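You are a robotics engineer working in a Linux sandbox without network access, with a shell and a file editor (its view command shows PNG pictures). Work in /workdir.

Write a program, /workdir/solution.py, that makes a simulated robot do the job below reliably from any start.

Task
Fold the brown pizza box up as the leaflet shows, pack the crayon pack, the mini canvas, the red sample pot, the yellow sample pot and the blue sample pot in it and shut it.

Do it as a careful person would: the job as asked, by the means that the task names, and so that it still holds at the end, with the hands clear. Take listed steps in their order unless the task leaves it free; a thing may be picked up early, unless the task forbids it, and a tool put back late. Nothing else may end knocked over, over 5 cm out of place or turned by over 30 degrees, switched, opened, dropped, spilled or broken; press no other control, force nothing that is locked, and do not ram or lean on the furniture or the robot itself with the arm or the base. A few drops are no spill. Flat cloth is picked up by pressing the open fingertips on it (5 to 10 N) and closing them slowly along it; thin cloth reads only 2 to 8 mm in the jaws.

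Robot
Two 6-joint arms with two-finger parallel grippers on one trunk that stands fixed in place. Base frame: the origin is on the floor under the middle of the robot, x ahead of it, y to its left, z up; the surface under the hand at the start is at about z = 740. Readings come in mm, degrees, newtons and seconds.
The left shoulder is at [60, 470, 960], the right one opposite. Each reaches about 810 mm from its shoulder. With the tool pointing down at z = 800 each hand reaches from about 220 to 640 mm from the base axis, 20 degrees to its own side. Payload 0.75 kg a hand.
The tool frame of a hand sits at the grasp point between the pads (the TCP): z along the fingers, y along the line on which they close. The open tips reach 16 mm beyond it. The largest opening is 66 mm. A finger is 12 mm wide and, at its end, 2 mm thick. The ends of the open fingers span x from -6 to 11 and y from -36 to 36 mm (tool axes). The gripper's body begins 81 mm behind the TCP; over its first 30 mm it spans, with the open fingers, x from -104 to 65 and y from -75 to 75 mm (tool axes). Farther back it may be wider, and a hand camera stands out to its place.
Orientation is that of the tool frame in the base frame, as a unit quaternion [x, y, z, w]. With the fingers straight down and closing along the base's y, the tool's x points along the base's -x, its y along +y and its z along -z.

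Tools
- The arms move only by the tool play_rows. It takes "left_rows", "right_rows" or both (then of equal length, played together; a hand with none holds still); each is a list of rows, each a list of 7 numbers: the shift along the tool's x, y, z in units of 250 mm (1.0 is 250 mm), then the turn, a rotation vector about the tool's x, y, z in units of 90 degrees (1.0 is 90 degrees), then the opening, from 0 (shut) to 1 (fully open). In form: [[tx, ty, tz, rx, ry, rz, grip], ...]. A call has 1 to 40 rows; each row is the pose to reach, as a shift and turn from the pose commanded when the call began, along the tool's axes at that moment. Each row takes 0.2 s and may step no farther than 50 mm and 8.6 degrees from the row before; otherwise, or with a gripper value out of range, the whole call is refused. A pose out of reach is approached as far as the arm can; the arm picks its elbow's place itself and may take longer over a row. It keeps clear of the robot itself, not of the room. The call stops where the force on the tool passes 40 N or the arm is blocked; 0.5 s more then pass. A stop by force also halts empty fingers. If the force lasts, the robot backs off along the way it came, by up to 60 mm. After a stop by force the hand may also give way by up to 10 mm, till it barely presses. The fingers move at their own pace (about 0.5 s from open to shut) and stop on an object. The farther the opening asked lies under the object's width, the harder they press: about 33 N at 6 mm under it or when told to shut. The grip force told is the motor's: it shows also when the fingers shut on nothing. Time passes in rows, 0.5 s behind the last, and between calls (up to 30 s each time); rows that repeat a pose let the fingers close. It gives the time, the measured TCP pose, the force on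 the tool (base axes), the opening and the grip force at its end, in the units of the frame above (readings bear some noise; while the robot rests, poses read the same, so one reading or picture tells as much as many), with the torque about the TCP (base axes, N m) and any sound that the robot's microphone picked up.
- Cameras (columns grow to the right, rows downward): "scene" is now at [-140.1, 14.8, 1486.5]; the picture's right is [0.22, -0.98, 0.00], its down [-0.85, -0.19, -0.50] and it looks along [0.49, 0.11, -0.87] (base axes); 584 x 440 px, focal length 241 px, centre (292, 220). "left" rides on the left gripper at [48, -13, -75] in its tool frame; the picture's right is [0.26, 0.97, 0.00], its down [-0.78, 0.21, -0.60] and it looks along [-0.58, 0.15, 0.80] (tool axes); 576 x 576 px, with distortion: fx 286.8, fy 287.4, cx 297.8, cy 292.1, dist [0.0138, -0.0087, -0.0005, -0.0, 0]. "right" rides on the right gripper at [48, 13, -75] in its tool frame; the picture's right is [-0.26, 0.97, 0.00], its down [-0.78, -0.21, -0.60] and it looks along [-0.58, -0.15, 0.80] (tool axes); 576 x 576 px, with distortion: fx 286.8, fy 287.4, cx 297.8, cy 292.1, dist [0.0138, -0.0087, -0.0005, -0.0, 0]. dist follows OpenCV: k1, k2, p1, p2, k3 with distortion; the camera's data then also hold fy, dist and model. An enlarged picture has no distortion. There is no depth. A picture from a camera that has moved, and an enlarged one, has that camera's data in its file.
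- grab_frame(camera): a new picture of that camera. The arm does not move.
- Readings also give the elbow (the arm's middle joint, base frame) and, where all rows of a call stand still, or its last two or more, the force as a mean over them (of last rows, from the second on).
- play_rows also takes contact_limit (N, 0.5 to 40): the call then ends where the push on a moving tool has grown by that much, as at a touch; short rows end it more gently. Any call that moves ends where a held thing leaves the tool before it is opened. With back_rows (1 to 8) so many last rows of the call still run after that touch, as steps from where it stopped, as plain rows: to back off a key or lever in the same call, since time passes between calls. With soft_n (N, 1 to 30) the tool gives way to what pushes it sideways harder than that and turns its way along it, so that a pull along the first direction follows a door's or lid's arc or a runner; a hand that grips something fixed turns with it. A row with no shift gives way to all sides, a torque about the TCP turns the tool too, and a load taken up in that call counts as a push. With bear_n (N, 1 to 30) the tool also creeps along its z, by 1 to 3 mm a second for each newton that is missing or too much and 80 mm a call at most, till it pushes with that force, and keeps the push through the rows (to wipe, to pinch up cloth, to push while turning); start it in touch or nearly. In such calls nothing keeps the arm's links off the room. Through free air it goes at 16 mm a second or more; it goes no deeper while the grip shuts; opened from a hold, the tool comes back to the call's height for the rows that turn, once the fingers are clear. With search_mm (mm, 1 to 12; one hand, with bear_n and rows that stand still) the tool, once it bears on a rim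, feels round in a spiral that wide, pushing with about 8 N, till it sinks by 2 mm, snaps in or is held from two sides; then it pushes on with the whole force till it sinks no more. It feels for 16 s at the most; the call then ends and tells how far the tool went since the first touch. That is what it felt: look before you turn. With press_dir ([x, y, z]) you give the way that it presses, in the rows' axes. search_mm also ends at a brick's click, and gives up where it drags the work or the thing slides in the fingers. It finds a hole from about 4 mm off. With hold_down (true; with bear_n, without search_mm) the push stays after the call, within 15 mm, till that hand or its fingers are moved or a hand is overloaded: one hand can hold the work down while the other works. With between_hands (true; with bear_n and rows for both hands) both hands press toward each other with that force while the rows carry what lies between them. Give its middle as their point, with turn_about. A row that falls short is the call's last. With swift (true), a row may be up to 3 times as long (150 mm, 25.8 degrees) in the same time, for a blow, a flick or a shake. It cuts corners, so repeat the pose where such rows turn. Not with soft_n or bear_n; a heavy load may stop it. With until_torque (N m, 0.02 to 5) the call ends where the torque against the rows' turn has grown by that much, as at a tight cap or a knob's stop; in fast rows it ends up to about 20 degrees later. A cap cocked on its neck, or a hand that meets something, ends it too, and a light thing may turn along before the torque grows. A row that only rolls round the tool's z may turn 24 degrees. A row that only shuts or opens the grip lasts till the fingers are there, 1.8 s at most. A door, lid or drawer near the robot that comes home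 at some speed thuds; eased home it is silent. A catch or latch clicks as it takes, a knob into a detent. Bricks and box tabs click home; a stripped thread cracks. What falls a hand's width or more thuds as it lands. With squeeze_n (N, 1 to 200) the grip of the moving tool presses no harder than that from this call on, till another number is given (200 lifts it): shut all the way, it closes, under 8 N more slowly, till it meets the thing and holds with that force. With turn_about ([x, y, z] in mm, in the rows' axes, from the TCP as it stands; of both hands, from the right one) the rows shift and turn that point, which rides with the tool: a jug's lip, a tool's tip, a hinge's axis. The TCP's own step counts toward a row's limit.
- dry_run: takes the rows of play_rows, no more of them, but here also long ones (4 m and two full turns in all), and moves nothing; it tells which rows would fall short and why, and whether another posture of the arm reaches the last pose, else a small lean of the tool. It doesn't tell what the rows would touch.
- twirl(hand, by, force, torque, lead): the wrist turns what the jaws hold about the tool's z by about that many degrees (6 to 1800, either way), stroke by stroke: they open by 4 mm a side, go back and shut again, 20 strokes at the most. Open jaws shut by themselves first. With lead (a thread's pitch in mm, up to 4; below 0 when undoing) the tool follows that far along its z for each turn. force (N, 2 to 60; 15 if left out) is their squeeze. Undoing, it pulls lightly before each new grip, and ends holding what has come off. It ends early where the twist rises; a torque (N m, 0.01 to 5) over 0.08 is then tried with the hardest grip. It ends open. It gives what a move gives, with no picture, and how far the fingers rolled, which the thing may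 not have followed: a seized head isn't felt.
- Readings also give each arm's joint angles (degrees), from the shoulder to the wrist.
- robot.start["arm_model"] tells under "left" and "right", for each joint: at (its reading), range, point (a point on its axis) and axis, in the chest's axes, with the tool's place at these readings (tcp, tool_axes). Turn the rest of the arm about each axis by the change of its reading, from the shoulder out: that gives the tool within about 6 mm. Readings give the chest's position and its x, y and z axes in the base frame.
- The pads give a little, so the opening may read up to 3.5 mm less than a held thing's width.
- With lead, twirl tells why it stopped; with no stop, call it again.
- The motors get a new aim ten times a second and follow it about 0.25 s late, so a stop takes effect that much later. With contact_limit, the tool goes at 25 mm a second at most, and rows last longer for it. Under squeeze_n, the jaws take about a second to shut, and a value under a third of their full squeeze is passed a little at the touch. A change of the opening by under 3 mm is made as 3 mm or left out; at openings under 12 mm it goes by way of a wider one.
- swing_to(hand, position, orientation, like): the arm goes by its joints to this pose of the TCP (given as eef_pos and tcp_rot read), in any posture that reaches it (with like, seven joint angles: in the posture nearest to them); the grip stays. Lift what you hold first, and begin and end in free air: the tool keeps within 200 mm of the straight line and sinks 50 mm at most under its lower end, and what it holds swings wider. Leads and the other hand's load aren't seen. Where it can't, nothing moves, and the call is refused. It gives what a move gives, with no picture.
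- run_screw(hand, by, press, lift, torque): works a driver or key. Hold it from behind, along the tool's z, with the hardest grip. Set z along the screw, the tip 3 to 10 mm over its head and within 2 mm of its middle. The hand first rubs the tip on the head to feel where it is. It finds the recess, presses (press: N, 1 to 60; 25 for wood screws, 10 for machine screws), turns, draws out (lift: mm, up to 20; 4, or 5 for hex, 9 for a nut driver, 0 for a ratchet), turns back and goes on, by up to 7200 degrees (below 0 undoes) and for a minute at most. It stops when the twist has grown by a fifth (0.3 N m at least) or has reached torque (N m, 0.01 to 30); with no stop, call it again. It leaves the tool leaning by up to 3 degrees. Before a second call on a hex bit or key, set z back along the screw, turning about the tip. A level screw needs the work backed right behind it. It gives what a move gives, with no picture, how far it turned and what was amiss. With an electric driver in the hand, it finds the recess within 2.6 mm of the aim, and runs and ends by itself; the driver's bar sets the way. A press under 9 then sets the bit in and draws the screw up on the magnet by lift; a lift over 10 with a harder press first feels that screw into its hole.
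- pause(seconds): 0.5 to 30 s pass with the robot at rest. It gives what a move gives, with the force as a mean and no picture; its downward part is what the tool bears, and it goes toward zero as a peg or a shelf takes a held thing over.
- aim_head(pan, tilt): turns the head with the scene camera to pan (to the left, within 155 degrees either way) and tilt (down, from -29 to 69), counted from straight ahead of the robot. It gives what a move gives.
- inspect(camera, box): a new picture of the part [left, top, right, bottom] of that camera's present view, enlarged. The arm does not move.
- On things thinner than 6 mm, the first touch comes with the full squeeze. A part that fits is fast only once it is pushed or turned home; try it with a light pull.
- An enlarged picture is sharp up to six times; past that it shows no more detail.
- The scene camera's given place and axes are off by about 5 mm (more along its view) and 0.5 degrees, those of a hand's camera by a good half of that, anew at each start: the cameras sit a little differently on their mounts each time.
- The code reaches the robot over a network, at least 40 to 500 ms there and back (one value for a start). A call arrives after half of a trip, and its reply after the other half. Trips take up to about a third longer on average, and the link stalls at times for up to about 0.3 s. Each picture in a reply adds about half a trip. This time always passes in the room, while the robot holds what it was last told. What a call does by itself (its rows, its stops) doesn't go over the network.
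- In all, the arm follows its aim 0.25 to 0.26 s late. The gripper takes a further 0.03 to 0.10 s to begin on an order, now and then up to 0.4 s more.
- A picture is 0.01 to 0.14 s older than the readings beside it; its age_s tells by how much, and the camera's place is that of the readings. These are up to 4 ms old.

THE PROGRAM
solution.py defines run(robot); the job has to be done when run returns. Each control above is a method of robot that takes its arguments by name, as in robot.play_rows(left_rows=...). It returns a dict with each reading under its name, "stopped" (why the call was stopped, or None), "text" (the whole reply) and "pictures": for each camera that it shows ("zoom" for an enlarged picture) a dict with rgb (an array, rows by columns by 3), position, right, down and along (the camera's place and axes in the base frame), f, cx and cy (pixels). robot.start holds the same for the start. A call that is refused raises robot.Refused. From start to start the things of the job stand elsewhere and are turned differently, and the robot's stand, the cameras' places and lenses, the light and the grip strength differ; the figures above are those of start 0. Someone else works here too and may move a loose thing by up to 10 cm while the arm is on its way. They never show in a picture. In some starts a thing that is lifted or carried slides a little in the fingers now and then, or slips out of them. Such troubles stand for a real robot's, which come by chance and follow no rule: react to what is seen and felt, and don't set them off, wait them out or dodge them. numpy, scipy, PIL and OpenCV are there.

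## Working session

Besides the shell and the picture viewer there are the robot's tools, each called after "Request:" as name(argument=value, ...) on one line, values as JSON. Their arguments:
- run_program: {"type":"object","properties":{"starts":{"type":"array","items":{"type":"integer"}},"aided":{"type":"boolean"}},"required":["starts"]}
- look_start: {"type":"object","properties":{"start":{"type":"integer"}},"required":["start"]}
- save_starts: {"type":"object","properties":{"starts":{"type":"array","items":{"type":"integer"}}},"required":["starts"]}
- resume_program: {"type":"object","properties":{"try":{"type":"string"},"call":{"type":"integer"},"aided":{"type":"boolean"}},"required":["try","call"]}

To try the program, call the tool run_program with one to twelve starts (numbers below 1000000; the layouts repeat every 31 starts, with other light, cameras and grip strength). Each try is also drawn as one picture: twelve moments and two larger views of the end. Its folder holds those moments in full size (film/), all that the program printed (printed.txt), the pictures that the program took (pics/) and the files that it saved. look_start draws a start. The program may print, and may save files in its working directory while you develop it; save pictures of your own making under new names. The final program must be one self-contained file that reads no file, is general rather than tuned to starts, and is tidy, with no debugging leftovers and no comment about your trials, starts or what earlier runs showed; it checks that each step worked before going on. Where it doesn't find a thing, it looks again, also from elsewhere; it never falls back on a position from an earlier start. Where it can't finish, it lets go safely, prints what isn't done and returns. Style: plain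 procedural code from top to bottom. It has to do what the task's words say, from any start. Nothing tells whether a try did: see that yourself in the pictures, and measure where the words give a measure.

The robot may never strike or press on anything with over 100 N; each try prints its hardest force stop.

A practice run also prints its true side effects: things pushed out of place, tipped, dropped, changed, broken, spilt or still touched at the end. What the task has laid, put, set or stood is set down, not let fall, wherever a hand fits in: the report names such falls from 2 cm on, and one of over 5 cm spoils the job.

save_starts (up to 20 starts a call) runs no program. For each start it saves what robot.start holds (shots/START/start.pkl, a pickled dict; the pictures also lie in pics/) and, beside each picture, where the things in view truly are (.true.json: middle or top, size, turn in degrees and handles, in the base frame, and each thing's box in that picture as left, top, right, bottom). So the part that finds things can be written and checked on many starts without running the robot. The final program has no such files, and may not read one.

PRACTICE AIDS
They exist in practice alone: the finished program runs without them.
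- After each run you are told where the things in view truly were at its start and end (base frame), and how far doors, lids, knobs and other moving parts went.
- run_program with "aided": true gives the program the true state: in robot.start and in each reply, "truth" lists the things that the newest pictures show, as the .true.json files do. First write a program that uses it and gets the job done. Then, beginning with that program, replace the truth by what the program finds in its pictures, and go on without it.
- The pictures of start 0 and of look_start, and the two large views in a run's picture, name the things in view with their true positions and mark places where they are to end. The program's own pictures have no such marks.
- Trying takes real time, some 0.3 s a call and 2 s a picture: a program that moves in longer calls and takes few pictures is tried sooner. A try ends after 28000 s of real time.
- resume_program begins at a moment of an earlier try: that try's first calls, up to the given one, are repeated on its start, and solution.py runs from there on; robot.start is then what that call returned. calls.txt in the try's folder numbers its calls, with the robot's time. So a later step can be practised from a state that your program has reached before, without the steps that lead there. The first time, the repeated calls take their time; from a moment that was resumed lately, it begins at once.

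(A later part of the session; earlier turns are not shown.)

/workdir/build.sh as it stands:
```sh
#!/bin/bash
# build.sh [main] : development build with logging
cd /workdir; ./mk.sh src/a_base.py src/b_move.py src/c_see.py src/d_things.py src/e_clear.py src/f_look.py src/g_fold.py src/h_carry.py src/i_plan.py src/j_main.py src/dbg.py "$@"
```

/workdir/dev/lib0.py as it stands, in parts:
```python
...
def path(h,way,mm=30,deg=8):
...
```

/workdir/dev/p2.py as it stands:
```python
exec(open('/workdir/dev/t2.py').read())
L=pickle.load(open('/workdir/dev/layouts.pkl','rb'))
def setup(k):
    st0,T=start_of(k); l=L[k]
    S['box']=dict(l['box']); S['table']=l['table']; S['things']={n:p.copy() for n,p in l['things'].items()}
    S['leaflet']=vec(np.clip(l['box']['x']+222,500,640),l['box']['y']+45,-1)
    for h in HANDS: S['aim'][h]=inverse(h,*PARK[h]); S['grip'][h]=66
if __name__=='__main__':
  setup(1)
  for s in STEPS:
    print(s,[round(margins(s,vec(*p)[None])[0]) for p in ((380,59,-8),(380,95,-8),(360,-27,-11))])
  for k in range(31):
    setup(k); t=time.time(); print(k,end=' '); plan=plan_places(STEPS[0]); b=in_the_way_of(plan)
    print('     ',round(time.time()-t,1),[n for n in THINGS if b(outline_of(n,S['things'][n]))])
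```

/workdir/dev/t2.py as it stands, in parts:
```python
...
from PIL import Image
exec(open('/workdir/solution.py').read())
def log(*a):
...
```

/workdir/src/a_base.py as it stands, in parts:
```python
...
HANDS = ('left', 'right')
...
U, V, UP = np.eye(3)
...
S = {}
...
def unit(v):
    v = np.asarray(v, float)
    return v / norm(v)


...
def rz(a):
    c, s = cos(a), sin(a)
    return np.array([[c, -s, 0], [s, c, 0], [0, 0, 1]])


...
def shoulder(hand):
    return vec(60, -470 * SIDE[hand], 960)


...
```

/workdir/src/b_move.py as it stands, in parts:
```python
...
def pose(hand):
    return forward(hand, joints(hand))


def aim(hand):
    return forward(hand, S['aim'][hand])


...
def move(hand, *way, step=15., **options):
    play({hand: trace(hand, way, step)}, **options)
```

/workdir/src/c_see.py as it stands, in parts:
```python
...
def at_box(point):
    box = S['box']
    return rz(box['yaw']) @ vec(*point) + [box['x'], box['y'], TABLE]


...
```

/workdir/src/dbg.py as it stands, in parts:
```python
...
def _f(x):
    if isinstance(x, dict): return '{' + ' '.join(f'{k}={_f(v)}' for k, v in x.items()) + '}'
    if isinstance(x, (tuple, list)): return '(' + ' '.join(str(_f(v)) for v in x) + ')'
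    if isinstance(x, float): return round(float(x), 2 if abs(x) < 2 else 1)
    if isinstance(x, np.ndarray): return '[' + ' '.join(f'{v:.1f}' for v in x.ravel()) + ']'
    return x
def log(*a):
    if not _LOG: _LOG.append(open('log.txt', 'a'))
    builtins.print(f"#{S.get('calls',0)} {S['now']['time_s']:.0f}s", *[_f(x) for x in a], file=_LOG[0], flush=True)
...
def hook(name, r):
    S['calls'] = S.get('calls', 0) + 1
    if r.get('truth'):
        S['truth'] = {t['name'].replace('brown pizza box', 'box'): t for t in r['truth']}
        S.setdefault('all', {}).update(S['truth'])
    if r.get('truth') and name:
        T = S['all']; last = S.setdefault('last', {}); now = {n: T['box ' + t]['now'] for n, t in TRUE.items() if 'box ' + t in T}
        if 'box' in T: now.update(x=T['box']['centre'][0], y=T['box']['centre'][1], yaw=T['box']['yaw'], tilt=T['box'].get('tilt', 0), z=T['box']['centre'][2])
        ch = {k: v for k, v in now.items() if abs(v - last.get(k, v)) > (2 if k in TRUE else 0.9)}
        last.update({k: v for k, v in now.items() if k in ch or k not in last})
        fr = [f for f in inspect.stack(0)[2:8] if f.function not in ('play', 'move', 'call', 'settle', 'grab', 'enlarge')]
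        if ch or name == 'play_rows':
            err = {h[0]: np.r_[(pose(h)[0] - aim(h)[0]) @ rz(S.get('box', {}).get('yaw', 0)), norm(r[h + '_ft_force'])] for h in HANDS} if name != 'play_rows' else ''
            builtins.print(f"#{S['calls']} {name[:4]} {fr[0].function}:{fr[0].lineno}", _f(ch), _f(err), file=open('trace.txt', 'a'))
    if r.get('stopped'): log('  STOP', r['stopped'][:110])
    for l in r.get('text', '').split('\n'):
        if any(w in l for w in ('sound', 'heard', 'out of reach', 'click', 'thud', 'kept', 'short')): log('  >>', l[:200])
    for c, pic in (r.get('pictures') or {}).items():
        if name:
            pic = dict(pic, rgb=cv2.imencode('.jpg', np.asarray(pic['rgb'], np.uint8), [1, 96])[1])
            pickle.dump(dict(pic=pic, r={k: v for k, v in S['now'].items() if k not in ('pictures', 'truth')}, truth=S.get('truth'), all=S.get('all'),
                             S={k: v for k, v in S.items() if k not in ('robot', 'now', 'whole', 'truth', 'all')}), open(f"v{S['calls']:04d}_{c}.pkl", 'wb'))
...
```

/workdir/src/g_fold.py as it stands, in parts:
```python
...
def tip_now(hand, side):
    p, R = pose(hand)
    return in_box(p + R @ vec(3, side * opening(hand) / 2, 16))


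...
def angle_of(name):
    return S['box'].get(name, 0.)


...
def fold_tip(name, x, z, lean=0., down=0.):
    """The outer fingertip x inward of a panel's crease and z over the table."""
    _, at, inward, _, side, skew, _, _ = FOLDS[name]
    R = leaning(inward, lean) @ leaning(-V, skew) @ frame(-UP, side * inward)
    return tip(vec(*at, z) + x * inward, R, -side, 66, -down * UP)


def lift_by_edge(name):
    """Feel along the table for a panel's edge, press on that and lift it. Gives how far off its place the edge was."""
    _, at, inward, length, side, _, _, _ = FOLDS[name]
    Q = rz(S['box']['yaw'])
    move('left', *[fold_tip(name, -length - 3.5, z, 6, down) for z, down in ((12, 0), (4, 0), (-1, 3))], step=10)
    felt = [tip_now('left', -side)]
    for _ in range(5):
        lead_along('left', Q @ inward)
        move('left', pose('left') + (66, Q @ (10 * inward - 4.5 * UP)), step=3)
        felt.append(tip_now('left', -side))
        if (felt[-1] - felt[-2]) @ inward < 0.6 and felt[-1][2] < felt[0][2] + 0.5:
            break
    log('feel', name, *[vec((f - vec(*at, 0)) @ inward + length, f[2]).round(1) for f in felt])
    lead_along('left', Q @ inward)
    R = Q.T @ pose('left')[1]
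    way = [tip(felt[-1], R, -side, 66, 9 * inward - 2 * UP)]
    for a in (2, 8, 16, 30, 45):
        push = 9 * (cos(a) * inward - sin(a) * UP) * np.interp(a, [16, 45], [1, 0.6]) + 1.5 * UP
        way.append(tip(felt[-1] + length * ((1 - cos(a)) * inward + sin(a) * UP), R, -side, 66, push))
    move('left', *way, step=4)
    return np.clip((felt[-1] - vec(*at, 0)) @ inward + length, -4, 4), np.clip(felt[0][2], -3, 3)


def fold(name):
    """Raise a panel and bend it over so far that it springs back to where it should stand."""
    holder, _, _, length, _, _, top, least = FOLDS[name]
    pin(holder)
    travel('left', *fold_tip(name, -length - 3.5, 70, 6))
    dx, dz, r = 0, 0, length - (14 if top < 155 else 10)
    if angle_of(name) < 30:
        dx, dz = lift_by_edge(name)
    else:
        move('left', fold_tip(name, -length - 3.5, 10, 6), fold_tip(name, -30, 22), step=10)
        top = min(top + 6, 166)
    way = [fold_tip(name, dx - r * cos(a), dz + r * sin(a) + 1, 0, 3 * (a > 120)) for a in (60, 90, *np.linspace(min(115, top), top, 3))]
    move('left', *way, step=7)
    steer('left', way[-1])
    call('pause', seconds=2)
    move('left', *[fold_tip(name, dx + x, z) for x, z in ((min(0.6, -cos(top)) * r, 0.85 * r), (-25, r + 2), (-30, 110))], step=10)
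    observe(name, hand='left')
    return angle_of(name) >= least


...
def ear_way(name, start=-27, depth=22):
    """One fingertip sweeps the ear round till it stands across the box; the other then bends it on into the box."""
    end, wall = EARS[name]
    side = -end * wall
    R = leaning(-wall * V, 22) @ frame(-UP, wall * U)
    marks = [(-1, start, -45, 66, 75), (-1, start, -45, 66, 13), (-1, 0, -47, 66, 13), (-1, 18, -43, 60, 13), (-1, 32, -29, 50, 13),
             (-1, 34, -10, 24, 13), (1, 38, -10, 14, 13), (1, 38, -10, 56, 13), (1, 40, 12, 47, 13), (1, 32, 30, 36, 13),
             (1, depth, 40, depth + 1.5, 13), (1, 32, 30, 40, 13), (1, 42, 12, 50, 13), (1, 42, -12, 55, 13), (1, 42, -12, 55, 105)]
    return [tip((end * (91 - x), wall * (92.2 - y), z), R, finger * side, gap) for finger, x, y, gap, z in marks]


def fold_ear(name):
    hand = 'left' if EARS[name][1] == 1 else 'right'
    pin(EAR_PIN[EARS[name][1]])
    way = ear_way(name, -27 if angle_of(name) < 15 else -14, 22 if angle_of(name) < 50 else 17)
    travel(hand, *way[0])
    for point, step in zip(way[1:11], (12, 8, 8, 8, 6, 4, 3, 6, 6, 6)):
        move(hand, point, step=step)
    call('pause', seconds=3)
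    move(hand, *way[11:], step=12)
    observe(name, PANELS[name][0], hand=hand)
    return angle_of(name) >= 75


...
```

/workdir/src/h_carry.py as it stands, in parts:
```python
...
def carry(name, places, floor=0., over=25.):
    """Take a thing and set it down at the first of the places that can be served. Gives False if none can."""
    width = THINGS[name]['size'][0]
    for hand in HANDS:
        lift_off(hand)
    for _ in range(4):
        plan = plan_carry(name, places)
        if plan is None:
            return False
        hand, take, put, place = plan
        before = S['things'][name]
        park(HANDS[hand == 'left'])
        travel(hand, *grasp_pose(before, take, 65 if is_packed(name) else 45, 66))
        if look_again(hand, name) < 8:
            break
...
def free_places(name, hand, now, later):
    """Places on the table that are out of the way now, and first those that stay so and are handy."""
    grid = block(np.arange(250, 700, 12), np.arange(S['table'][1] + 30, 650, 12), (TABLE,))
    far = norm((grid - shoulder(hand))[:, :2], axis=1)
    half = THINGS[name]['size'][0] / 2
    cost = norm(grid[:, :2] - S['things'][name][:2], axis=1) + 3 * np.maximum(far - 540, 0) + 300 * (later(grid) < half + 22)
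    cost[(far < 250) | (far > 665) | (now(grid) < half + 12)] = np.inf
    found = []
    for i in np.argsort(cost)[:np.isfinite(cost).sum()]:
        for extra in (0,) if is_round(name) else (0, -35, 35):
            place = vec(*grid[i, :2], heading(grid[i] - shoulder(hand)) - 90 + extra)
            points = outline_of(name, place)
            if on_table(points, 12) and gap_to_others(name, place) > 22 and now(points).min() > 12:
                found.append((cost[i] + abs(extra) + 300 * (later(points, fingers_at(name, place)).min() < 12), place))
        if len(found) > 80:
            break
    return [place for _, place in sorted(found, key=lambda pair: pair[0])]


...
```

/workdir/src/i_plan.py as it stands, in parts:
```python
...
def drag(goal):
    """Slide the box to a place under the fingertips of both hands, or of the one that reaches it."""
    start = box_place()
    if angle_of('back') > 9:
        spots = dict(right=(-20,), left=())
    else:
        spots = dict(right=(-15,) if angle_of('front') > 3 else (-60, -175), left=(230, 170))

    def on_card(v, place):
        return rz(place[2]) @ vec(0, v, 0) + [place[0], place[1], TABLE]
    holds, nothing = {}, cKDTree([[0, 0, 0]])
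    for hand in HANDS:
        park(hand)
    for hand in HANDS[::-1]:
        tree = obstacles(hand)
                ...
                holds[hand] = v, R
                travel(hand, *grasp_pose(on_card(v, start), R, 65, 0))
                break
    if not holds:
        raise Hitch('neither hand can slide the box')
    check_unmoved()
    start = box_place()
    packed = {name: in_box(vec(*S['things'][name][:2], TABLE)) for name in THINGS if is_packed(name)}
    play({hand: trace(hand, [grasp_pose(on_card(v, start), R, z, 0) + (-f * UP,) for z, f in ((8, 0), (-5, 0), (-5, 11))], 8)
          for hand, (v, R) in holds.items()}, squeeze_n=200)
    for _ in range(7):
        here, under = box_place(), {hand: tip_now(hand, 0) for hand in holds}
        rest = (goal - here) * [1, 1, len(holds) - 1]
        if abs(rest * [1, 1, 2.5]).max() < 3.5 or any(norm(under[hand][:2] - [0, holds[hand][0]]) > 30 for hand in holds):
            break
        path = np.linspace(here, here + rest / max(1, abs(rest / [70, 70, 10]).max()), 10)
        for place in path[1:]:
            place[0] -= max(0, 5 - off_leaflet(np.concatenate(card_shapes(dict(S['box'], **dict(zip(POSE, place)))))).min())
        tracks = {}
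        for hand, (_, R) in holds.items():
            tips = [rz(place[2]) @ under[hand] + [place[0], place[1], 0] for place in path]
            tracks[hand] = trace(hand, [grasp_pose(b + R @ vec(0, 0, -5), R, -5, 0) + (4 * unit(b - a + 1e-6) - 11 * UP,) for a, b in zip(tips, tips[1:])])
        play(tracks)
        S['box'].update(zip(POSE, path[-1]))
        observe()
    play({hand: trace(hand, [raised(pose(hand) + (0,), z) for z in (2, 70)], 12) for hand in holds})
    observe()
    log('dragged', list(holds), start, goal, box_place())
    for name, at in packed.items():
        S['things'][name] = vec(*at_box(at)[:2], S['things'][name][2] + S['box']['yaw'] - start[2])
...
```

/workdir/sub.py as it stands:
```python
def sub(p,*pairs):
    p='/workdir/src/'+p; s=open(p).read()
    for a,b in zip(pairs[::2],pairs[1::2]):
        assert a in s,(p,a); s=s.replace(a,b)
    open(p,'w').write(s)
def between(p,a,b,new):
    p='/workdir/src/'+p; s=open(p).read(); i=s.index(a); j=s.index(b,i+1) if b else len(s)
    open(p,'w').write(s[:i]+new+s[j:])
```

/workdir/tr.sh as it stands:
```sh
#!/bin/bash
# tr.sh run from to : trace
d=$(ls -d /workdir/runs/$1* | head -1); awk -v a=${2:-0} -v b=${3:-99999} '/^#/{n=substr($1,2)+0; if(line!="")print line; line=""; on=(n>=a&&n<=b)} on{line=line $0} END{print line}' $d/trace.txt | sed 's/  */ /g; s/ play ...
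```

```bash
cd /workdir; python3 - <<'EOF'
import sys; sys.path.insert(0,'/workdir')
from sub import *
sub('dbg.py',"""            err = {h[0]: np.r_[(pose(h)[0] - aim(h)[0]) @ rz(S.get('box', {}).get('yaw', 0)), norm(r[h + '_ft_force'])] for h in HANDS} if name != 'play_rows' else ''
""","","_f(ch), _f(err),","_f(ch),","{fr[0].function}:{fr[0].lineno}","{fr[0].function if fr else ''}")
EOF
cat > lg.sh <<'EOF'
#!/bin/bash
# lg.sh run from to : log
d=$(ls -d /workdir/runs/$1* | head -1); awk -v a=${2:-0} -v b=${3:-99999} '{n=substr($1,2)+0} n>=a&&n<=b' $d/log.txt | grep -v "spot scene\| view \|leaflet 0" | sed 's/  */ /g; s/\.0\b//g; s/front ear/fe/g; s/back ear/be/g; s/ [fn][a-z]* [fb]e=(-\?0 -[0-9.]*)//g; s/{[fn][a-z]* [fb]e=(-\?0 -[0-9.]*)/{/; s/ {}//; s/ share//' | grep -v "${X:-XXXX}" | cut -c1-${W:-200}
EOF
chmod +x lg.sh; X="see.*\]$" ./lg.sh 074_start15
```

```text
#6 4s room (129.7 -328) [543.3 179.9 7]
#41 110s calibrated 0.29 0.98 {x=372 y=158 yaw=22.7} {left=[-0.9 0.2 -0.2 0.8 -0.9 1.6] right=[0.8 0.2 -0.4 -1 -3.3 -0.6]} {scene=[-0.3 0 -0.2 7 0.1 0.6] left=[-0.3 -0 -0.1 -0.1 2.2 1.8] right=[-0.3 0
#42 110s room (132.4 -328) [543.7 179 7]
#44 110s plan far side [372 158 22.7] (far side [385 40 4] 4) (far wing [370 -50 0] 10) least 4
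#46 123s spot right mini canvas 0.86 [452.2 -190.4] 127.5
#49 131s take mini canvas right height 1.67 width 50.5 tilt 0 to [478 -214 -58.5]
#53 139s put r err [1.5 1.1 5.2] tipz 11.4 F [-0.7 -0.2 5] g 50.5
#57 144s spot right mini canvas 0.87 [479.3 -213.2] 122.5
#60 151s spot right blue sample pot 0.83 [335.2 -139.1] 0
#63 158s take blue sample pot right height 0.01 width 32.7 tilt 0 to [334 -214 -46.9]
#67 166s put r err [-0.8 -1 0.5] tipz 5 F [0.2 -1.2 1.6] g 32.7
#71 170s spot right blue sample pot 0.84 [334 -214.6] 0
#78 192s STOP stopped in row 10 (left hand): the force on the tool passed its limit at 40 N (the readings are from after the
#80 194s HITCH far side stopped in row 10 (left hand): the force on the tool passed its limit at 40 N (the readings are from after the stop); the commanded pose is now the measured one
#84 199s plan far side [385.1 118.1 16.7] (far side [385 25 4] 6) (far wing [370 -50 0] 10) least 4
#93 232s STOP stopped in row 4 (left hand): the force on the tool passed its limit at 40 N (the readings are from after the 
#95 234s HITCH far side stopped in row 4 (left hand): the force on the tool passed its limit at 40 N (the readings are from after the stop); the commanded pose is now the measured one
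#99 240s plan far side [389.1 96.6 15.5] (near side [395 25 4] 14) (far wing [370 -50 0] 10) least 0
#99 240s STEP far side
#105 260s pin r err [1.5 -0.3 2.9] tipz 2 F [4 4.8 28.2] g 0
#113 276s feel far side [-3.5 1.1] [-0.7 1.3] [0.2 1.2] [0.9 1.4] [1.7 1.2] [2.3 1.3]
#122 295s see [385.8 96.1 16.6] 0.86 [7.8 3.1 0.6] {far side=(25.7 12.5)}
#123 295s plan far side [385.8 96.1 16.6] (near side [395 25 4] 14) (far wing [370 -50 0] 10) least 1
#123 295s STEP far side
#124 295s see [385.7 96.1 16.7] 0.95 [7.7 3.1 0.7] {far side=(24.8 12.5)}
#128 311s feel far side [-2.8 1] [1 1.3] [1.4 1.3]
#137 330s see [385.3 96.1 16.9] 0.96 [7.3 3.1 -0.1] {far side=(85.6 86.9)}
#138 330s plan near side [385.3 96.1 16.9] (near side [395 25 4] 14) (far wing [370 -50 0] 10) least 6
#143 351s spot right mini canvas 0.85 [479.4 -213.4] 122.5
#146 359s take mini canvas right height 1.14 width 50.5 tilt 0 to [490 -226 -60.4]
#150 366s put r err [0.5 -1.2 2.2] tipz 7.8 F [-1.1 -0.9 -0.5] g 50.5
#154 371s spot right mini canvas 0.86 [490 -227.8] 119.3
#161 392s STOP stopped in row 6 (left hand): the force on the tool passed its limit at 40 N (the readings are from after the 
#163 394s HITCH near side stopped in row 6 (left hand): the force on the tool passed its limit at 40 N (the readings are from after the stop); the commanded pose is now the measured one
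#167 400s plan near side [389.9 76.6 14.6] (near side [395 25 4] 14) (far wing [370 -50 0] 10) least 6
#183 446s dragged (right left) [389.9 76.5 14.6] [395 25 4] [397.4 25.2 5.1]
#184 446s plan near side [397.4 25.2 5.1] (far wing [370 -50 0] 10) least 6
#184 446s STEP near side
#190 468s pin r err [1.6 0.3 3.1] tipz 2.1 F [0.8 1.6 31.1] g 0
#195 479s feel near side [-3.7 1.1] [0.3 1.1] [0.7 1]
#204 498s see [398.6 26.2 4.4] 0.99 [7.6 3.2 0.4] {near side=(0 4.4)}
#205 498s plan near side [398.6 26.2 4.4] (far wing [370 -50 0] 10) least 6
#205 498s STEP near side
#210 514s feel near side [-3.8 0.8] [0.9 0.9] [1.4 1]
#219 534s see [400.9 25.9 3.8] 0.91 [7.9 2.9 0.8] {near side=(86.1 86.1)}
#220 534s plan far be [400.9 25.9 3.8] (far wing [370 -50 0] 10) least 6
#220 534s STEP far be
#236 580s see [402.5 25.6 2.6] 0.89 [7.5 3.6 0.6] { far side=(86.5 87.2) far be=(44.3 44.4)}
#237 580s plan far be [402.5 25.6 2.6] (far be [370 -45 0] 27) least 6
#242 606s spot right mini canvas 0.85 [489.5 -228] 119.3
#245 613s take mini canvas right height 1.04 width 50.5 tilt 0 to [514 -262 -65.4]
#249 621s put r err [0.1 0 1.9] tipz 7.5 F [-0.5 -0.3 -0.6] g 50.5
#253 626s spot right mini canvas 0.86 [515.1 -262.2] 115.7
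#256 633s spot right blue sample pot 0.84 [333.4 -214.6] 0
#259 640s take blue sample pot right height 0.28 width 32.7 tilt 0 to [286 -286 -50.8]
#263 648s put r err [-0.4 -0.5 0.4] tipz 5.1 F [-1.6 -0.9 4.4] g 32.7
#267 653s spot right blue sample pot 0.84 [286.6 -286] 0
#270 659s spot right red sample pot 0.89 [400.6 -279.1] 0
#273 667s take red sample pot right height 0.38 width 32.7 tilt 0 to [430 -298 -65.1]
#277 674s put r err [-1.2 0.1 0.4] tipz 5.2 F [1.6 -0.7 0.2] g 32.7
#281 679s spot right red sample pot 0.89 [428.9 -298.6] 0
#295 711s dragged (right left) [402.7 25.3 2.7] [370 -45 0] [370.3 -45.3 0.2]
#296 711s plan far be [370.3 -45.3 0.2] least 5
#296 711s STEP far be
#302 735s pin r err [1.4 0.4 3.3] tipz 2.3 F [-0.8 -1.8 28.9] g 0
#318 770s see [374.8 -44.7 -1.7] 0.88 [8.8 3.3 0.3] { far side=(86.8 87.2) far be=(45.8 45.5)}
#319 770s plan far be [374.8 -44.7 -1.7] (far wing [355 -65 -4] 7) least 7
#319 770s STEP far be
#327 797s STOP stopped in row 5 (right hand): the force on the tool passed its limit at 40 N (the readings are from after the
#329 799s HITCH far be stopped in row 5 (right hand): the force on the tool passed its limit at 40 N (the readings are from after the stop); the commanded pose is now the measured one
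#333 806s plan far be [370.3 -59.5 -5.2] (far be [355 -55 -4] 24) least 5
#345 844s dragged (right left) [370.1 -59.7 -5.2] [355 -55 -4] [356.7 -55.3 -4.2]
#346 844s plan far be [356.7 -55.3 -4.2] least 3
#346 844s STEP far be
#352 868s pin r err [1.6 0.1 3.2] tipz 2.2 F [0.5 -0.9 32.8] g 0
#368 903s see [360.6 -54.1 -5.6] 0.88 [8.6 2.9 0.4] { far side=(86.4 87.2) far be=(46.7 47.7)}
#369 903s plan far be [360.6 -54.1 -5.6] (far wing [355 -65 -4] 7) least 6
#369 903s STEP far be
#377 929s STOP stopped in row 4 (right hand): the force on the tool passed its limit at 40 N (the readings are from after the
#379 931s HITCH far be stopped in row 4 (right hand): the force on the tool passed its limit at 40 N (the readings are from after the stop); the commanded pose is now the measured one
#382 938s see [355.6 -64.2 -8.3] 0.81 [8.6 2.8 0.7] { far side=(86.4 80.5)}
#382 938s GAVE UP the far be is not folded in
```

```bash
cd /workdir; ./tr.sh 074_start15 74 80; ./tr.sh 074_start15 88 94;  ./tr.sh 074_start15 108 120; ./tr.sh 074_start15 171 182;  ./tr.sh 074_start15 222 234; ./tr.sh 074_start15 304 328
```

```text
#74 travel:936 r tip [6.5 -58 78.9] err [1.6 0 6.4] F [-5.9 -4.3 0.3] g 0
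#75 travel:936 l tip [1.4 226.8 69] err [-0.5 -0.8 -1] F [0.1 0.3 -0.7] g 0
#77 drag:1907 {y=156} r tip [6.1 -58.6 6.8] err [1.2 -0.6 4.2] F [1.4 -0.3 13.3] g 0 l tip [1.8 227.9 1.6] err [-0 0.3 1.6] F [-2.2 1.6 23.7] g 0
#78 drag:1921 {x=381 y=105 yaw=16} 
#79 swin drag:1921 {x=380 y=106} {l=[0 0.3 -0 1.7] r=[4.8 2.9 7.8 6.1]} r tip [-17.7 -115.9 10.4] err [-0.4 0.4 -0.1] F [1.2 -0.4 -0.6] g 0 l tip [21.5 171.2 1.5] err [0.1 0.2 -0] F [-0.1 0.1 -1.9] g 0

#88 travel:936 r tip [-254 -517.7 237] err [0.7 -1.1 3] F [1.6 -0.9 1.3] g 66.1
#89 travel:936 r tip [2.2 -56.3 73.9] err [-1.3 0.4 2.2] F [-1.1 -0.9 -0.7] g 0
#90 travel:936 l tip [4.3 227.5 71.5] err [2.2 -0.3 1.5] F [-1 1 -0.4] g 0
#92 drag:1907 {x=381} r tip [3.9 -57.1 5.3] err [0.4 -0.4 3.6] F [-3.9 -3.5 15.2] g 0 l tip [2.1 227.3 1.3] err [0.1 -0.5 1.3] F [-1.8 2 18.2] g 0
#93 drag:1921 {x=382 y=94 yaw=15} r tip [-0.2 -69.7 12.3] err [0.1 -0.2 0.1] F [1.5 0.6 -0.2] g 0 l tip [5.5 215.2 1.8] err [-0.1 0.1 -0] F [-0.6 -0.2 -1.1] g 0

#108 lift_by_edge:1228 l tip [113.1 32.7 3.4] err [0.3 -0.1 1.9] F [-0.3 2.3 3.4] g 65.4
#109 lift_by_edge:1232 l tip [110 32.8 3.5] err [-3.1 0.1 0.2] F [9.2 1.6 5.1] g 66.1
#110 lift_by_edge:1232 {x=381 y=93} l tip [109.2 33.3 3.5] err [-0.9 0.4 -0.1] F [10.5 -0.9 2.3] g 66.1
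#111 lift_by_edge:1232 {x=380} l tip [108.5 34.3 3.5] err [-0.7 1 0] F [9.2 1.8 2.1] g 66.1
#112 lift_by_edge:1232 {yaw=16} l tip [107.7 34.9 3.3] err [-0.8 0.6 -0.2] F [11.7 -0 2.8] g 66.1
#113 lift_by_edge:1232 {x=379} l tip [107 35.4 3.2] err [-0.6 0.5 -0.1] F [13 -2.2 4] g 66.1
#114 lift_by_edge:1243 {far side=12.5 x=378} l tip [83.8 35.2 33.5] err [-8.3 -0.2 -6] F [2 -0.9 -0.5] g 65.7
#115 fold:1259 l tip [19.3 37.8 14.2] err [-3.4 5 -4.4] F [-1 1.8 -1.1] g 65.7
#116 steer:1189 l tip [19.2 36.9 14.8] err [-3.6 4.1 -3.8] F [-0.2 -0.4 -0.5] g 65.7
#117 steer:1189 l tip [21 35.2 15.9] err [-1.8 2.3 -2.7] F [-0.6 1.2 -1.4] g 65.7
#118 steer:1189 l tip [23.3 33 17.8] err [0.5 0.2 -0.8] F [-0.4 1.2 -2.1] g 65.7
#120 fold:1262 l tip [85.4 33.2 110.4] err [-0.3 0.3 1.4] F [1 0.3 -0.2] g 65.7

#171 travel:936 r tip [-231 -484 235.7] err [-1.5 0.4 1.7] F [0.6 -0.5 0.6] g 66.1
#172 travel:936 r tip [1.5 -59.1 71.4] err [-1.3 -1.9 0.7] F [-1.6 -1.4 0.3] g 0
#173 travel:936 l tip [1.5 227.9 70.6] err [-0.6 -0 0.6] F [-1.4 0.3 -1.3] g 0
#175 drag:1907 r tip [3.2 -57.6 3.3] err [0.4 -0.4 2.6] F [-1.4 -1.8 13.2] g 0 l tip [0.8 228.8 1.3] err [-1.3 0.9 1.3] F [-0.4 0.9 17.7] g 0
#176 drag:1921 {x=395 y=31 yaw=8} r tip [-13.5 -106.4 3.3] err [1.3 -1.3 2.6] F [0.5 1.2 10.8] g 0 l tip [31 179.5 1.2] err [-2.4 2.2 1.2] F [-4.1 6.2 16] g 0
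#178 drag:1921 {x=391 y=24 yaw=5} r tip [-20.5 -71.2 3.4] err [2.2 -1.1 2.7] F [4.8 0.4 14.1] g 0 l tip [9.2 219 1.1] err [-3 1.7 1.1] F [-6.6 6.8 14.2] g 0
#180 drag:1921 {x=390 y=22} r tip [-17.5 -67.1 3.4] err [2.2 -0.5 2.6] F [5.8 0.7 10.7] g 0 l tip [6.5 224.2 1.2] err [-1.8 0.5 1.2] F [-4.3 2.2 15] g 0
#182 drag:1924 r tip [-14.3 -67.1 72.6] err [0.2 -1.3 -0.8] F [2.1 2.5 -0.1] g 0 l tip [5 225.9 70.5] err [0 0.1 -0.7] F [0.8 -1.5 -1.2] g 0

#222 travel:936 l tip [84.1 135.6 76.1] err [-0.9 1.2 -0] F [-1.3 0.3 -0.4] g 66.1
#223 fold_ear:1290 l tip [83.9 135.2 13.6] err [-1.1 0.8 -0.6] F [-1.8 0.8 -0.8] g 66.1
#224 fold_ear:1290 {far be=3.5} l tip [58.6 135.2 14.7] err [0.6 -1.2 0.6] F [1.9 -1.4 -1.6] g 66.1
#225 fold_ear:1290 {far be=28.7} l tip [43.1 131.9 14.5] err [0.1 -0.5 0.3] F [-0.7 0.7 -0.3] g 60
#226 fold_ear:1290 {far be=55} l tip [35.8 118.4 14.8] err [1.8 -0.1 0.7] F [1 -1.1 -0.5] g 50.2
#227 fold_ear:1290 {far be=82.5} l tip [44.5 100.7 12.6] err [-0.5 1.3 -1.5] F [1.4 -0.6 -1.2] g 23.9
#228 fold_ear:1290 {far side=89 x=396 y=22 yaw=2} l tip [49.4 98.8 11.1] err [-10.6 -0.7 -3] F [-9.2 4.3 1.2] g 14.8
#229 fold_ear:1290 {far side=84.4 far be=44.5 yaw=1} l tip [80.6 101 14.2] err [-0.4 1.5 0.1] F [-1.8 0 -0.4] g 55.9
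#230 fold_ear:1290 {far side=92.2} l tip [75.8 78.9 15.4] err [1.3 1.5 1.3] F [2 -1.1 -1.1] g 46.4
#231 fold_ear:1290 l tip [80 62.8 14.9] err [3 3.4 0.8] F [4.5 -1.4 -1] g 36.5
#232 fold_ear:1290 {x=395 yaw=2} l tip [84.1 52.2 14.5] err [3.3 2.7 0.4] F [2.8 -0.2 -0.3] g 23.9
#234 fold_ear:1292 {far side=87.2} l tip [76.4 104 107.3] err [-0.1 2.6 1.1] F [-2 0.9 -0.9] g 53.2

#304 travel:936 {y=-47} l tip [71.5 133.6 77.7] err [-0.5 -0.8 1.6] F [-1.1 0.4 -0.2] g 66.1
#305 fold_ear:1290 l tip [72.3 135.8 14.9] err [0.3 1.4 0.7] F [-1.6 0.6 0.1] g 66.1
#306 fold_ear:1290 l tip [58.6 136.7 14.5] err [0.6 0.3 0.4] F [1.6 -1.5 -0.9] g 66.1
#307 fold_ear:1290 l tip [43.9 132.7 16] err [0.9 0.3 1.9] F [0.9 -0.4 -1.2] g 60
#308 fold_ear:1290 {far be=55.3} l tip [33.4 119.4 13.8] err [-0.6 1 -0.4] F [0.1 0.7 0.1] g 50.2
#309 fold_ear:1290 {far side=85.1 far be=81.4} l tip [43.1 101 13.4] err [-1.9 1.6 -0.7] F [-2.1 2.3 -0.1] g 23.9
#310 fold_ear:1290 {far side=87.7 x=367 y=-48 yaw=-2} l tip [51.4 98.4 12.3] err [-8.6 -1 -1.8] F [-4.4 2.1 1.8] g 14.4
#311 fold_ear:1290 {far side=84.9 far be=45.7 yaw=-3} l tip [79.5 100.6 15] err [-1.5 1.2 0.9] F [-4.2 2.9 0.4] g 55.9
#312 fold_ear:1290 {far side=92.1} l tip [76.2 78.9 16.7] err [1.7 1.5 2.6] F [0.8 0.4 -0.4] g 47.1
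#313 fold_ear:1290 {yaw=-2} l tip [80.9 63.6 15.5] err [3.9 4.2 1.4] F [0 4.8 -1.3] g 36.5
#314 fold_ear:1290 {x=366} l tip [86.5 53.7 16.1] err [5.7 4.3 2] F [4 0.2 -0.9] g 23.9
#316 fold_ear:1292 {far side=87.2} l tip [76.7 102.5 106.5] err [0.2 1.1 0.4] F [4 -2.9 0.5] g 53.2
#321 travel:936 l tip [72.1 134.6 79.1] err [0.1 0.2 3] F [3.4 -0.9 -0.4] g 66.1
#322 fold_ear:1290 l tip [70.5 134.7 14.9] err [-1.5 0.2 0.8] F [-0.3 -0.5 0] g 66.1
#323 fold_ear:1290 l tip [58.5 136.1 14.8] err [0.5 -0.3 0.7] F [-0.1 1.1 -0.7] g 66.1
#324 fold_ear:1290 l tip [42.7 131.8 15.8] err [-0.3 -0.6 1.6] F [2.1 -1.9 -1.9] g 60
#325 fold_ear:1290 {far be=56.8} l tip [32.4 119 14.4] err [-1.6 0.5 0.2] F [0.5 -0.2 -0.1] g 50.2
#326 fold_ear:1290 {far side=85 far be=83} l tip [43.2 100.3 14.1] err [-1.8 0.9 -0] F [-1.7 2.2 -0.8] g 24.3
#327 fold_ear:1290 {far side=87.9 far be=70.3 y=-57 yaw=-5} 
#328 swin fold_ear:1290 {far be=62.4 x=362 y=-61 yaw=-6} {l=[-0.2 0.1 -0.1 1] r=[3 0.9 5.9 2.1]} l tip [50.1 98.9 12.1] err [-0.1 0.1 -0] F [0.5 0.6 -0.4] g 14.1
```

```bash
cd /workdir; python3 - <<'EOF'
import sys; sys.path.insert(0,'/workdir')
from sub import *
sub('g_fold.py',
'''(-1, 32, -29, 50, 13),
             (-1, 34, -10, 24, 13), (1, 38, -10, 14, 13), (1, 38, -10, 56, 13), (1, 40, 12, 47, 13), (1, 32, 30, 36, 13),''',
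'''(-1, 32, -29, 50, 13),
             (-1, 36, -10, 40, 13), (-1, 27, 3, 40, 13), (-1, 27, 3, 14, 13), (1, 39, -10, 14, 13), (1, 39, -10, 56, 13),
             (1, 40, 12, 47, 13), (1, 32, 30, 36, 13),''',
"zip(way[1:11], (12, 8, 8, 8, 6, 4, 3, 6, 6, 6))","zip(way[1:13], (12, 8, 8, 8, 8, 6, 4, 6, 3, 6, 6, 6))","move(hand, *way[11:], step=12)","move(hand, *way[13:], step=12)",
"def lift_by_edge(name):","def lift_by_edge(name, angles):",
"for _ in range(5):\n        lead_along","for _ in range(4):\n        lead_along",
"@ inward < 0.6 and","@ inward < 1.2 and",
"for a in (2, 8, 16, 30, 45):","for a in angles:",
"""    if angle_of(name) < 30:
        dx, dz = lift_by_edge(name)
""","""    if angle_of(name) < 8:
        lift_by_edge(name, (2, 8, 16))
        move('left', fold_tip(name, -length - 6, 14, 6))
    if angle_of(name) < 30:
        dx, dz = lift_by_edge(name, (2, 8, 16, 30, 45))
""")
sub('i_plan.py',"left=(230, 170))","left=sorted((230, 170, 120), key=lambda v: abs(norm(at_box((0, v, 0)) - shoulder('left')) - 520)))",
"""for z, f in ((8, 0), (-5, 0), (-5, 11))], 8)
          for hand, (v, R) in holds.items()}, squeeze_n=200)
""","""for z, f in ((8, 0), (-4, 0), (-4, 6))], 8)
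          for hand, (v, R) in holds.items()}, squeeze_n=200)
    level = {hand: np.clip(tip_now(hand, 0)[2] - 5, -7, 3) for hand in holds}
""","R, -5, 0) + (4 * unit(b - a + 1e-6) - 11 * UP,)","R, level[hand], 0) + (3 * unit(b - a + 1e-6) - 8 * UP,)")
sub('h_carry.py',"+ 300 * (later(grid) < half + 22)","+ 4 * np.clip(half + 70 - later(grid), 0, 70)")
EOF
./build.sh; python3 dev/p3.py 3 v tb 2>&1 | cut -c1-300 | grep -v "^    \|\^" | head -30;  python3 dev/p3.py 5 v tb 2>&1 | cut -c1-300 | grep -v "^    \|\^" | head -20
```

```text
take mini canvas right height 0.0 width 51 tilt 12.0 to [586.0 -158.0 -24.3]
dragged (right left) [381.0 171.0 9.0] [375.0 110.0 -8.0] [375.0 110.0 -8.0]
  travel left 220 80 15 need 22 got 20.6
take crayon pack right height 0.0 width 50 tilt 0.0 to [262.0 -146.0 -31.9]
take crayon pack right height 0.0 width 50 tilt 0.0 to [478.0 -98.0 -48.3]
dragged (left) [375.0 110.0 -8.0] [330.0 -35.0 -12.0] [330.0 -35.0 -8.0]
take crayon pack right height -0.0 width 50 tilt 0.0 to [298.3 -66.9 82.0]
take mini canvas right height 0.0 width 51 tilt 12.0 to [301.6 7.4 82.0]
take red sample pot right height -0.0 width 34 tilt 0.0 to [375.6 -83.8 82.0]
take yellow sample pot right height -0.0 width 34 tilt 0.0 to [384.6 -34.6 82.0]
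take blue sample pot right height 0.0 width 34 tilt 34.0 to [366.7 10.3 82.0]
3 cpu 21 min 18.3 drags 2 takes 8 {}
Traceback (most recent call last):
  File "<string>", line 1974, in insist
  File "<string>", line 1944, in make_room
  File "<string>", line 1904, in drag
  File "<string>", line 934, in travel
x.Hitch: there is no clear way for the left hand
take mini canvas right height -0.0 width 51 tilt 0.0 to [286.0 -232.0 -78.5]
dragged (right left) [304.0 65.0 5.0] [380.0 40.0 0.0] [380.0 40.0 0.0]
  travel left 220 80 13 need 5.6 got 4.6
{'crayon pack': array([ 632., -126., -135.]), 'red sample pot': array([ 471., -211., -159.]), 'yellow sample pot': array([ 509., -146.,   15.]), 'blue sample pot': array([ 569., -238., -107.]), 'mini canvas': array([ 286. , -232. ,  -78.5])} {'x': np.float64(380.0), 'y': np.float64(40.0), 'yaw': np.
```

```bash
cd /workdir; cp solution.py /tmp/sol_mock.py; sed -i "s#exec(open('/workdir/solution.py').read())#exec(open(os.environ.get('SOL','/workdir/solution.py')).read())#" dev/t2.py; (SOL=/tmp/sol_mock.py nice python3 dev/p3.py > /tmp/a.txt 2>&1 &)
```

```text
(no output)
```

Request:
run_program(starts=[1,4,15], aided=true)

```text
start 1: the program ran to its end; ended at 325 s after 150 calls; force stops 0; side effects: none; picture: runs/075_start1/film.png
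truly, at the start (base frame, mm): brown pizza box middle [380.0, 59.0, 741.0], turned -8.0 degrees; crayon pack middle [418.0, -220.0, 748.0], turned -6.0 degrees; brown pizza box inside top [380.0, 60.0, 742.0], turned -8.0 degrees; mini canvas middle [317.0, -277.0, 748.0], turned -21.0 degrees; red sample pot middle [566.0, -125.0, 749.0], turned -114.0 degrees; yellow sample pot middle [537.0, -236.0, 749.0], turned -144.0 degrees; blue sample pot middle [608.0, -263.0, 749.0], turned -45.0 degrees; brown pizza box front wall middle [362.0, -61.0, 741.0], turned to -0.0 degrees (shut 90.0, open 0.0); brown pizza box left side middle [264.0, 76.0, 741.0], turned to -0.0 degrees (shut 90.0, open 0.0); brown pizza box wall top middle [358.0, -89.0, 741.0], turned to -0.0 degrees (shut 90.0, open 0.0); brown pizza box left front ear middle [246.0, -44.0, 741.0], turned to -0.0 degrees (shut 90.0, open 0.0); brown pizza box right side middle [495.0, 42.0, 741.0], turned to 0.0 degrees (shut 90.0, open 0.0); brown pizza box inner wall middle [354.0, -116.0, 741.0], turned to -0.0 degrees (shut 90.0, open 0.0); brown pizza box back wall middle [397.0, 178.0, 741.0], turned to -0.0 degrees (shut 90.0, open 0.0); brown pizza box right front ear middle [477.0, -78.0, 741.0], turned to -0.0 degrees (shut 90.0, open 0.0); brown pizza box left back ear middle [282.0, 195.0, 741.0], turned to 0.0 degrees (shut 90.0, open 0.0)
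truly, at the end (base frame, mm): brown pizza box middle [361.0, 62.0, 741.0], turned 0.0 degrees; crayon pack middle [418.0, -220.0, 748.0], turned -6.0 degrees; brown pizza box inside top [361.0, 64.0, 742.0], turned 0.0 degrees; mini canvas middle [317.0, -277.0, 748.0], turned -21.0 degrees; red sample pot middle [566.0, -125.0, 749.0], turned -114.0 degrees; yellow sample pot middle [537.0, -236.0, 749.0], turned -144.0 degrees; blue sample pot middle [608.0, -263.0, 749.0], turned -45.0 degrees; brown pizza box front wall middle [361.0, -58.0, 741.0], turned to 0.0 degrees (shut 90.0, open 0.0); brown pizza box wall top middle [361.0, -87.0, 741.0], turned to -0.0 degrees (shut 90.0, open 0.0); brown pizza box inner wall middle [361.0, -115.0, 741.0], turned to -0.0 degrees (shut 90.0, open 0.0); brown pizza box left front ear middle [244.0, -59.0, 741.0], turned to 0.0 degrees (shut 90.0, open 0.0); brown pizza box right front ear middle [478.0, -59.0, 741.0], turned to 0.1 degrees (shut 90.0, open 0.0); brown pizza box right side middle [478.0, 63.0, 741.0], turned to 0.1 degrees (shut 90.0, open 0.0); brown pizza box left side middle [244.0, 62.0, 741.0], turned to 0.1 degrees (shut 90.0, open 0.0); brown pizza box right back ear middle [477.0, 183.0, 741.0], turned to 0.3 degrees (shut 90.0, open 0.0); brown pizza box back wall middle [361.0, 183.0, 741.0], turned to 0.0 degrees (shut 90.0, open 0.0)
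truly, parts that move: brown pizza box front wall turns from 90 (shut) to 0 (open) degrees: -0 at the start, -0 to -0 on the way, 0 at the end; brown pizza box left side turns from 90 (shut) to 0 (open) degrees: -0 at the start, -0 to 0.1 on the way, 0.1 at the end; brown pizza box wall top turns from 90 (shut) to 0 (open) degrees: -0 at the start, -0 to -0 on the way, -0 at the end; brown pizza box left front ear turns from 90 (shut) to 0 (open) degrees: -0 at the start, -0 to -0 on the way, 0 at the end; brown pizza box right side turns from 90 (shut) to 0 (open) degrees: 0 at the start, 0 to 15 on the way, 0.1 at the end; brown pizza box inner wall turns from 90 (shut) to 0 (open) degrees: -0 at the start, -0 to -0 on the way, -0 at the end; brown pizza box back wall turns from 90 (shut) to 0 (open) degrees: -0 at the start, -0 to -0 on the way, 0 at the end; brown pizza box right front ear turns from 90 (shut) to 0 (open) degrees: -0 at the start, -0 to 0.1 on the way, 0.1 at the end
Not done: the far side does not stand

start 4: the program ran to its end; ended at 616 s after 260 calls; force stops 0; side effects: none; picture: runs/075_start4/film.png
truly, at the start (base frame, mm): brown pizza box middle [376.0, 114.0, 741.0], turned -10.0 degrees; crayon pack middle [544.0, -188.0, 748.0], turned -71.0 degrees; brown pizza box inside top [376.0, 115.0, 742.0], turned -10.0 degrees; mini canvas middle [254.0, -206.0, 748.0], turned 119.0 degrees; red sample pot middle [398.0, -209.0, 749.0], turned 78.0 degrees; yellow sample pot middle [680.0, -183.0, 749.0], turned 135.0 degrees; blue sample pot middle [554.0, -91.0, 749.0], turned -137.0 degrees; brown pizza box front wall middle [356.0, -5.0, 741.0], turned to -0.0 degrees (shut 90.0, open 0.0); brown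 pizza box wall top middle [351.0, -33.0, 741.0], turned to -0.0 degrees (shut 90.0, open 0.0); brown pizza box inner wall middle [346.0, -61.0, 741.0], turned to -0.0 degrees (shut 90.0, open 0.0); brown pizza box left front ear middle [241.0, 13.0, 741.0], turned to -0.0 degrees (shut 90.0, open 0.0); brown pizza box left side middle [260.0, 133.0, 741.0], turned to 0.0 degrees (shut 90.0, open 0.0); brown pizza box right front ear middle [471.0, -25.0, 741.0], turned to -0.0 degrees (shut 90.0, open 0.0); brown pizza box right side middle [491.0, 95.0, 741.0], turned to 0.0 degrees (shut 90.0, open 0.0); brown pizza box back wall middle [396.0, 233.0, 741.0], turned to -0.0 degrees (shut 90.0, open 0.0); brown pizza box left back ear middle [280.0, 251.0, 741.0], turned to 0.0 degrees (shut 90.0, open 0.0)
truly, at the end (base frame, mm): brown pizza box middle [391.0, 74.0, 741.0], turned -7.0 degrees; crayon pack middle [544.0, -188.0, 748.0], turned -71.0 degrees; brown pizza box inside top [391.0, 75.0, 742.0], turned -7.0 degrees; mini canvas middle [254.0, -206.0, 748.0], turned 119.0 degrees; red sample pot middle [398.0, -209.0, 749.0], turned 78.0 degrees; yellow sample pot middle [680.0, -183.0, 749.0], turned 135.0 degrees; blue sample pot middle [554.0, -91.0, 749.0], turned -137.0 degrees; brown pizza box front wall middle [376.0, -46.0, 741.0], turned to 0.0 degrees (shut 90.0, open 0.0); brown pizza box wall top middle [372.0, -74.0, 741.0], turned to -0.0 degrees (shut 90.0, open 0.0); brown pizza box right front ear middle [472.0, -58.0, 766.0], turned to -6.2 degrees (shut 90.0, open 0.0); brown pizza box inner wall middle [369.0, -102.0, 741.0], turned to -0.0 degrees (shut 90.0, open 0.0); brown pizza box right side middle [483.0, 62.0, 767.0],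 turned to 84.9 degrees (shut 90.0, open 0.0); brown pizza box left front ear middle [260.0, -32.0, 741.0], turned to 0.0 degrees (shut 90.0, open 0.0); brown pizza box left side middle [274.0, 88.0, 741.0], turned to 0.0 degrees (shut 90.0, open 0.0); brown pizza box left back ear middle [290.0, 207.0, 741.0], turned to 0.1 degrees (shut 90.0, open 0.0); brown pizza box back wall middle [406.0, 194.0, 741.0], turned to 0.0 degrees (shut 90.0, open 0.0)
truly, parts that move: brown pizza box front wall turns from 90 (shut) to 0 (open) degrees: -0 at the start, -0 to -0 on the way, 0 at the end; brown pizza box wall top turns from 90 (shut) to 0 (open) degrees: -0 at the start, -0 to -0 on the way, -0 at the end; brown pizza box inner wall turns from 90 (shut) to 0 (open) degrees: -0 at the start, -0 to -0 on the way, -0 at the end; brown pizza box left front ear turns from 90 (shut) to 0 (open) degrees: -0 at the start, -0 to -0 on the way, 0 at the end; brown pizza box left side turns from 90 (shut) to 0 (open) degrees: 0 at the start, 0 to 13.4 on the way, 0 at the end; brown pizza box right front ear turns from 90 (shut) to 0 (open) degrees: -0 at the start, -21 to -0 on the way, -6.2 at the end; brown pizza box right side turns from 90 (shut) to 0 (open) degrees: 0 at the start, 0 to 146.9 on the way, 84.9 at the end; brown pizza box back wall turns from 90 (shut) to 0 (open) degrees: -0 at the start, -0 to 0.1 on the way, 0 at the end
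Not done: the near side does not stand

start 15: the program ran to its end; ended at 764 s after 303 calls; force stops 0; side effects: none; picture: runs/075_start15/film.png
truly, at the start (base frame, mm): brown pizza box middle [365.0, 155.0, 741.0], turned 22.0 degrees; crayon pack middle [576.0, -143.0, 748.0], turned 129.0 degrees; brown pizza box inside top [364.0, 157.0, 742.0], turned 22.0 degrees; mini canvas middle [443.0, -193.0, 748.0], turned 126.0 degrees; red sample pot middle [389.0, -282.0, 749.0], turned -45.0 degrees; yellow sample pot middle [623.0, -243.0, 749.0], turned 155.0 degrees; blue sample pot middle [326.0, -141.0, 749.0], turned -154.0 degrees; brown pizza box front wall middle [410.0, 44.0, 741.0], turned to -0.0 degrees (shut 90.0, open 0.0); brown pizza box left front ear middle [302.0, -1.0, 741.0], turned to -0.0 degrees (shut 90.0, open 0.0); brown pizza box left side middle [256.0, 111.0, 741.0], turned to 0.0 degrees (shut 90.0, open 0.0); brown pizza box wall top middle [421.0, 17.0, 741.0], turned to -0.0 degrees (shut 90.0, open 0.0); brown pizza box inner wall middle [432.0, -9.0, 741.0], turned to -0.0 degrees (shut 90.0, open 0.0); brown pizza box right front ear middle [519.0, 87.0, 741.0], turned to -0.0 degrees (shut 90.0, open 0.0); brown pizza box right side middle [473.0, 200.0, 741.0], turned to -0.0 degrees (shut 90.0, open 0.0); brown pizza box back wall middle [319.0, 267.0, 741.0], turned to -0.0 degrees (shut 90.0, open 0.0); brown pizza box left back ear middle [212.0, 223.0, 741.0], turned to 0.0 degrees (shut 90.0, open 0.0)
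truly, at the end (base frame, mm): brown pizza box middle [372.0, -2.0, 741.0], turned -1.0 degrees; crayon pack middle [576.0, -143.0, 748.0], turned 129.0 degrees; brown pizza box inside top [372.0, -1.0, 742.0], turned -1.0 degrees; mini canvas middle [503.0, -255.0, 748.0], turned 115.0 degrees; red sample pot middle [389.0, -282.0, 749.0], turned -45.0 degrees; yellow sample pot middle [623.0, -243.0, 749.0], turned 155.0 degrees; blue sample pot middle [286.0, -254.0, 749.0], turned -153.0 degrees; brown pizza box left side middle [255.0, 0.0, 741.0], turned to 0.1 degrees (shut 90.0, open 0.0); brown pizza box front wall middle [370.0, -122.0, 741.0], turned to 0.0 degrees (shut 90.0, open 0.0); brown pizza box right front ear middle [468.0, -124.0, 766.0], turned to -9.9 degrees (shut 90.0, open 0.0); brown pizza box wall top middle [370.0, -151.0, 741.0], turned to -0.0 degrees (shut 90.0, open 0.0); brown pizza box left back ear middle [258.0, 120.0, 741.0], turned to 0.1 degrees (shut 90.0, open 0.0); brown pizza box right side middle [465.0, -3.0, 767.0], turned to 86.5 degrees (shut 90.0, open 0.0); brown pizza box inner wall middle [369.0, -179.0, 741.0], turned to -0.0 degrees (shut 90.0, open 0.0); brown pizza box left front ear middle [254.0, -121.0, 741.0], turned to 0.0 degrees (shut 90.0, open 0.0); brown pizza box back wall middle [374.0, 119.0, 741.0], turned to 0.0 degrees (shut 90.0, open 0.0)
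truly, parts that move: brown pizza box front wall turns from 90 (shut) to 0 (open) degrees: -0 at the start, -0 to -0 on the way, 0 at the end; brown pizza box left front ear turns from 90 (shut) to 0 (open) degrees: -0 at the start, -0 to -0 on the way, 0 at the end; brown pizza box left side turns from 90 (shut) to 0 (open) degrees: 0 at the start, 0 to 14.1 on the way, 0.1 at the end; brown pizza box wall top turns from 90 (shut) to 0 (open) degrees: -0 at the start, -0 to -0 on the way, -0 at the end; brown pizza box inner wall turns from 90 (shut) to 0 (open) degrees: -0 at the start, -0 to -0 on the way, -0 at the end; brown pizza box right front ear turns from 90 (shut) to 0 (open) degrees: -0 at the start, -27.1 to 0.1 on the way, -9.9 at the end; brown pizza box right side turns from 90 (shut) to 0 (open) degrees: -0 at the start, -0 to 149 on the way, 86.5 at the end; brown pizza box back wall turns from 90 (shut) to 0 (open) degrees: -0 at the start, -0 to 0.1 on the way, 0 at the end
Not done: the near side does not stand
```

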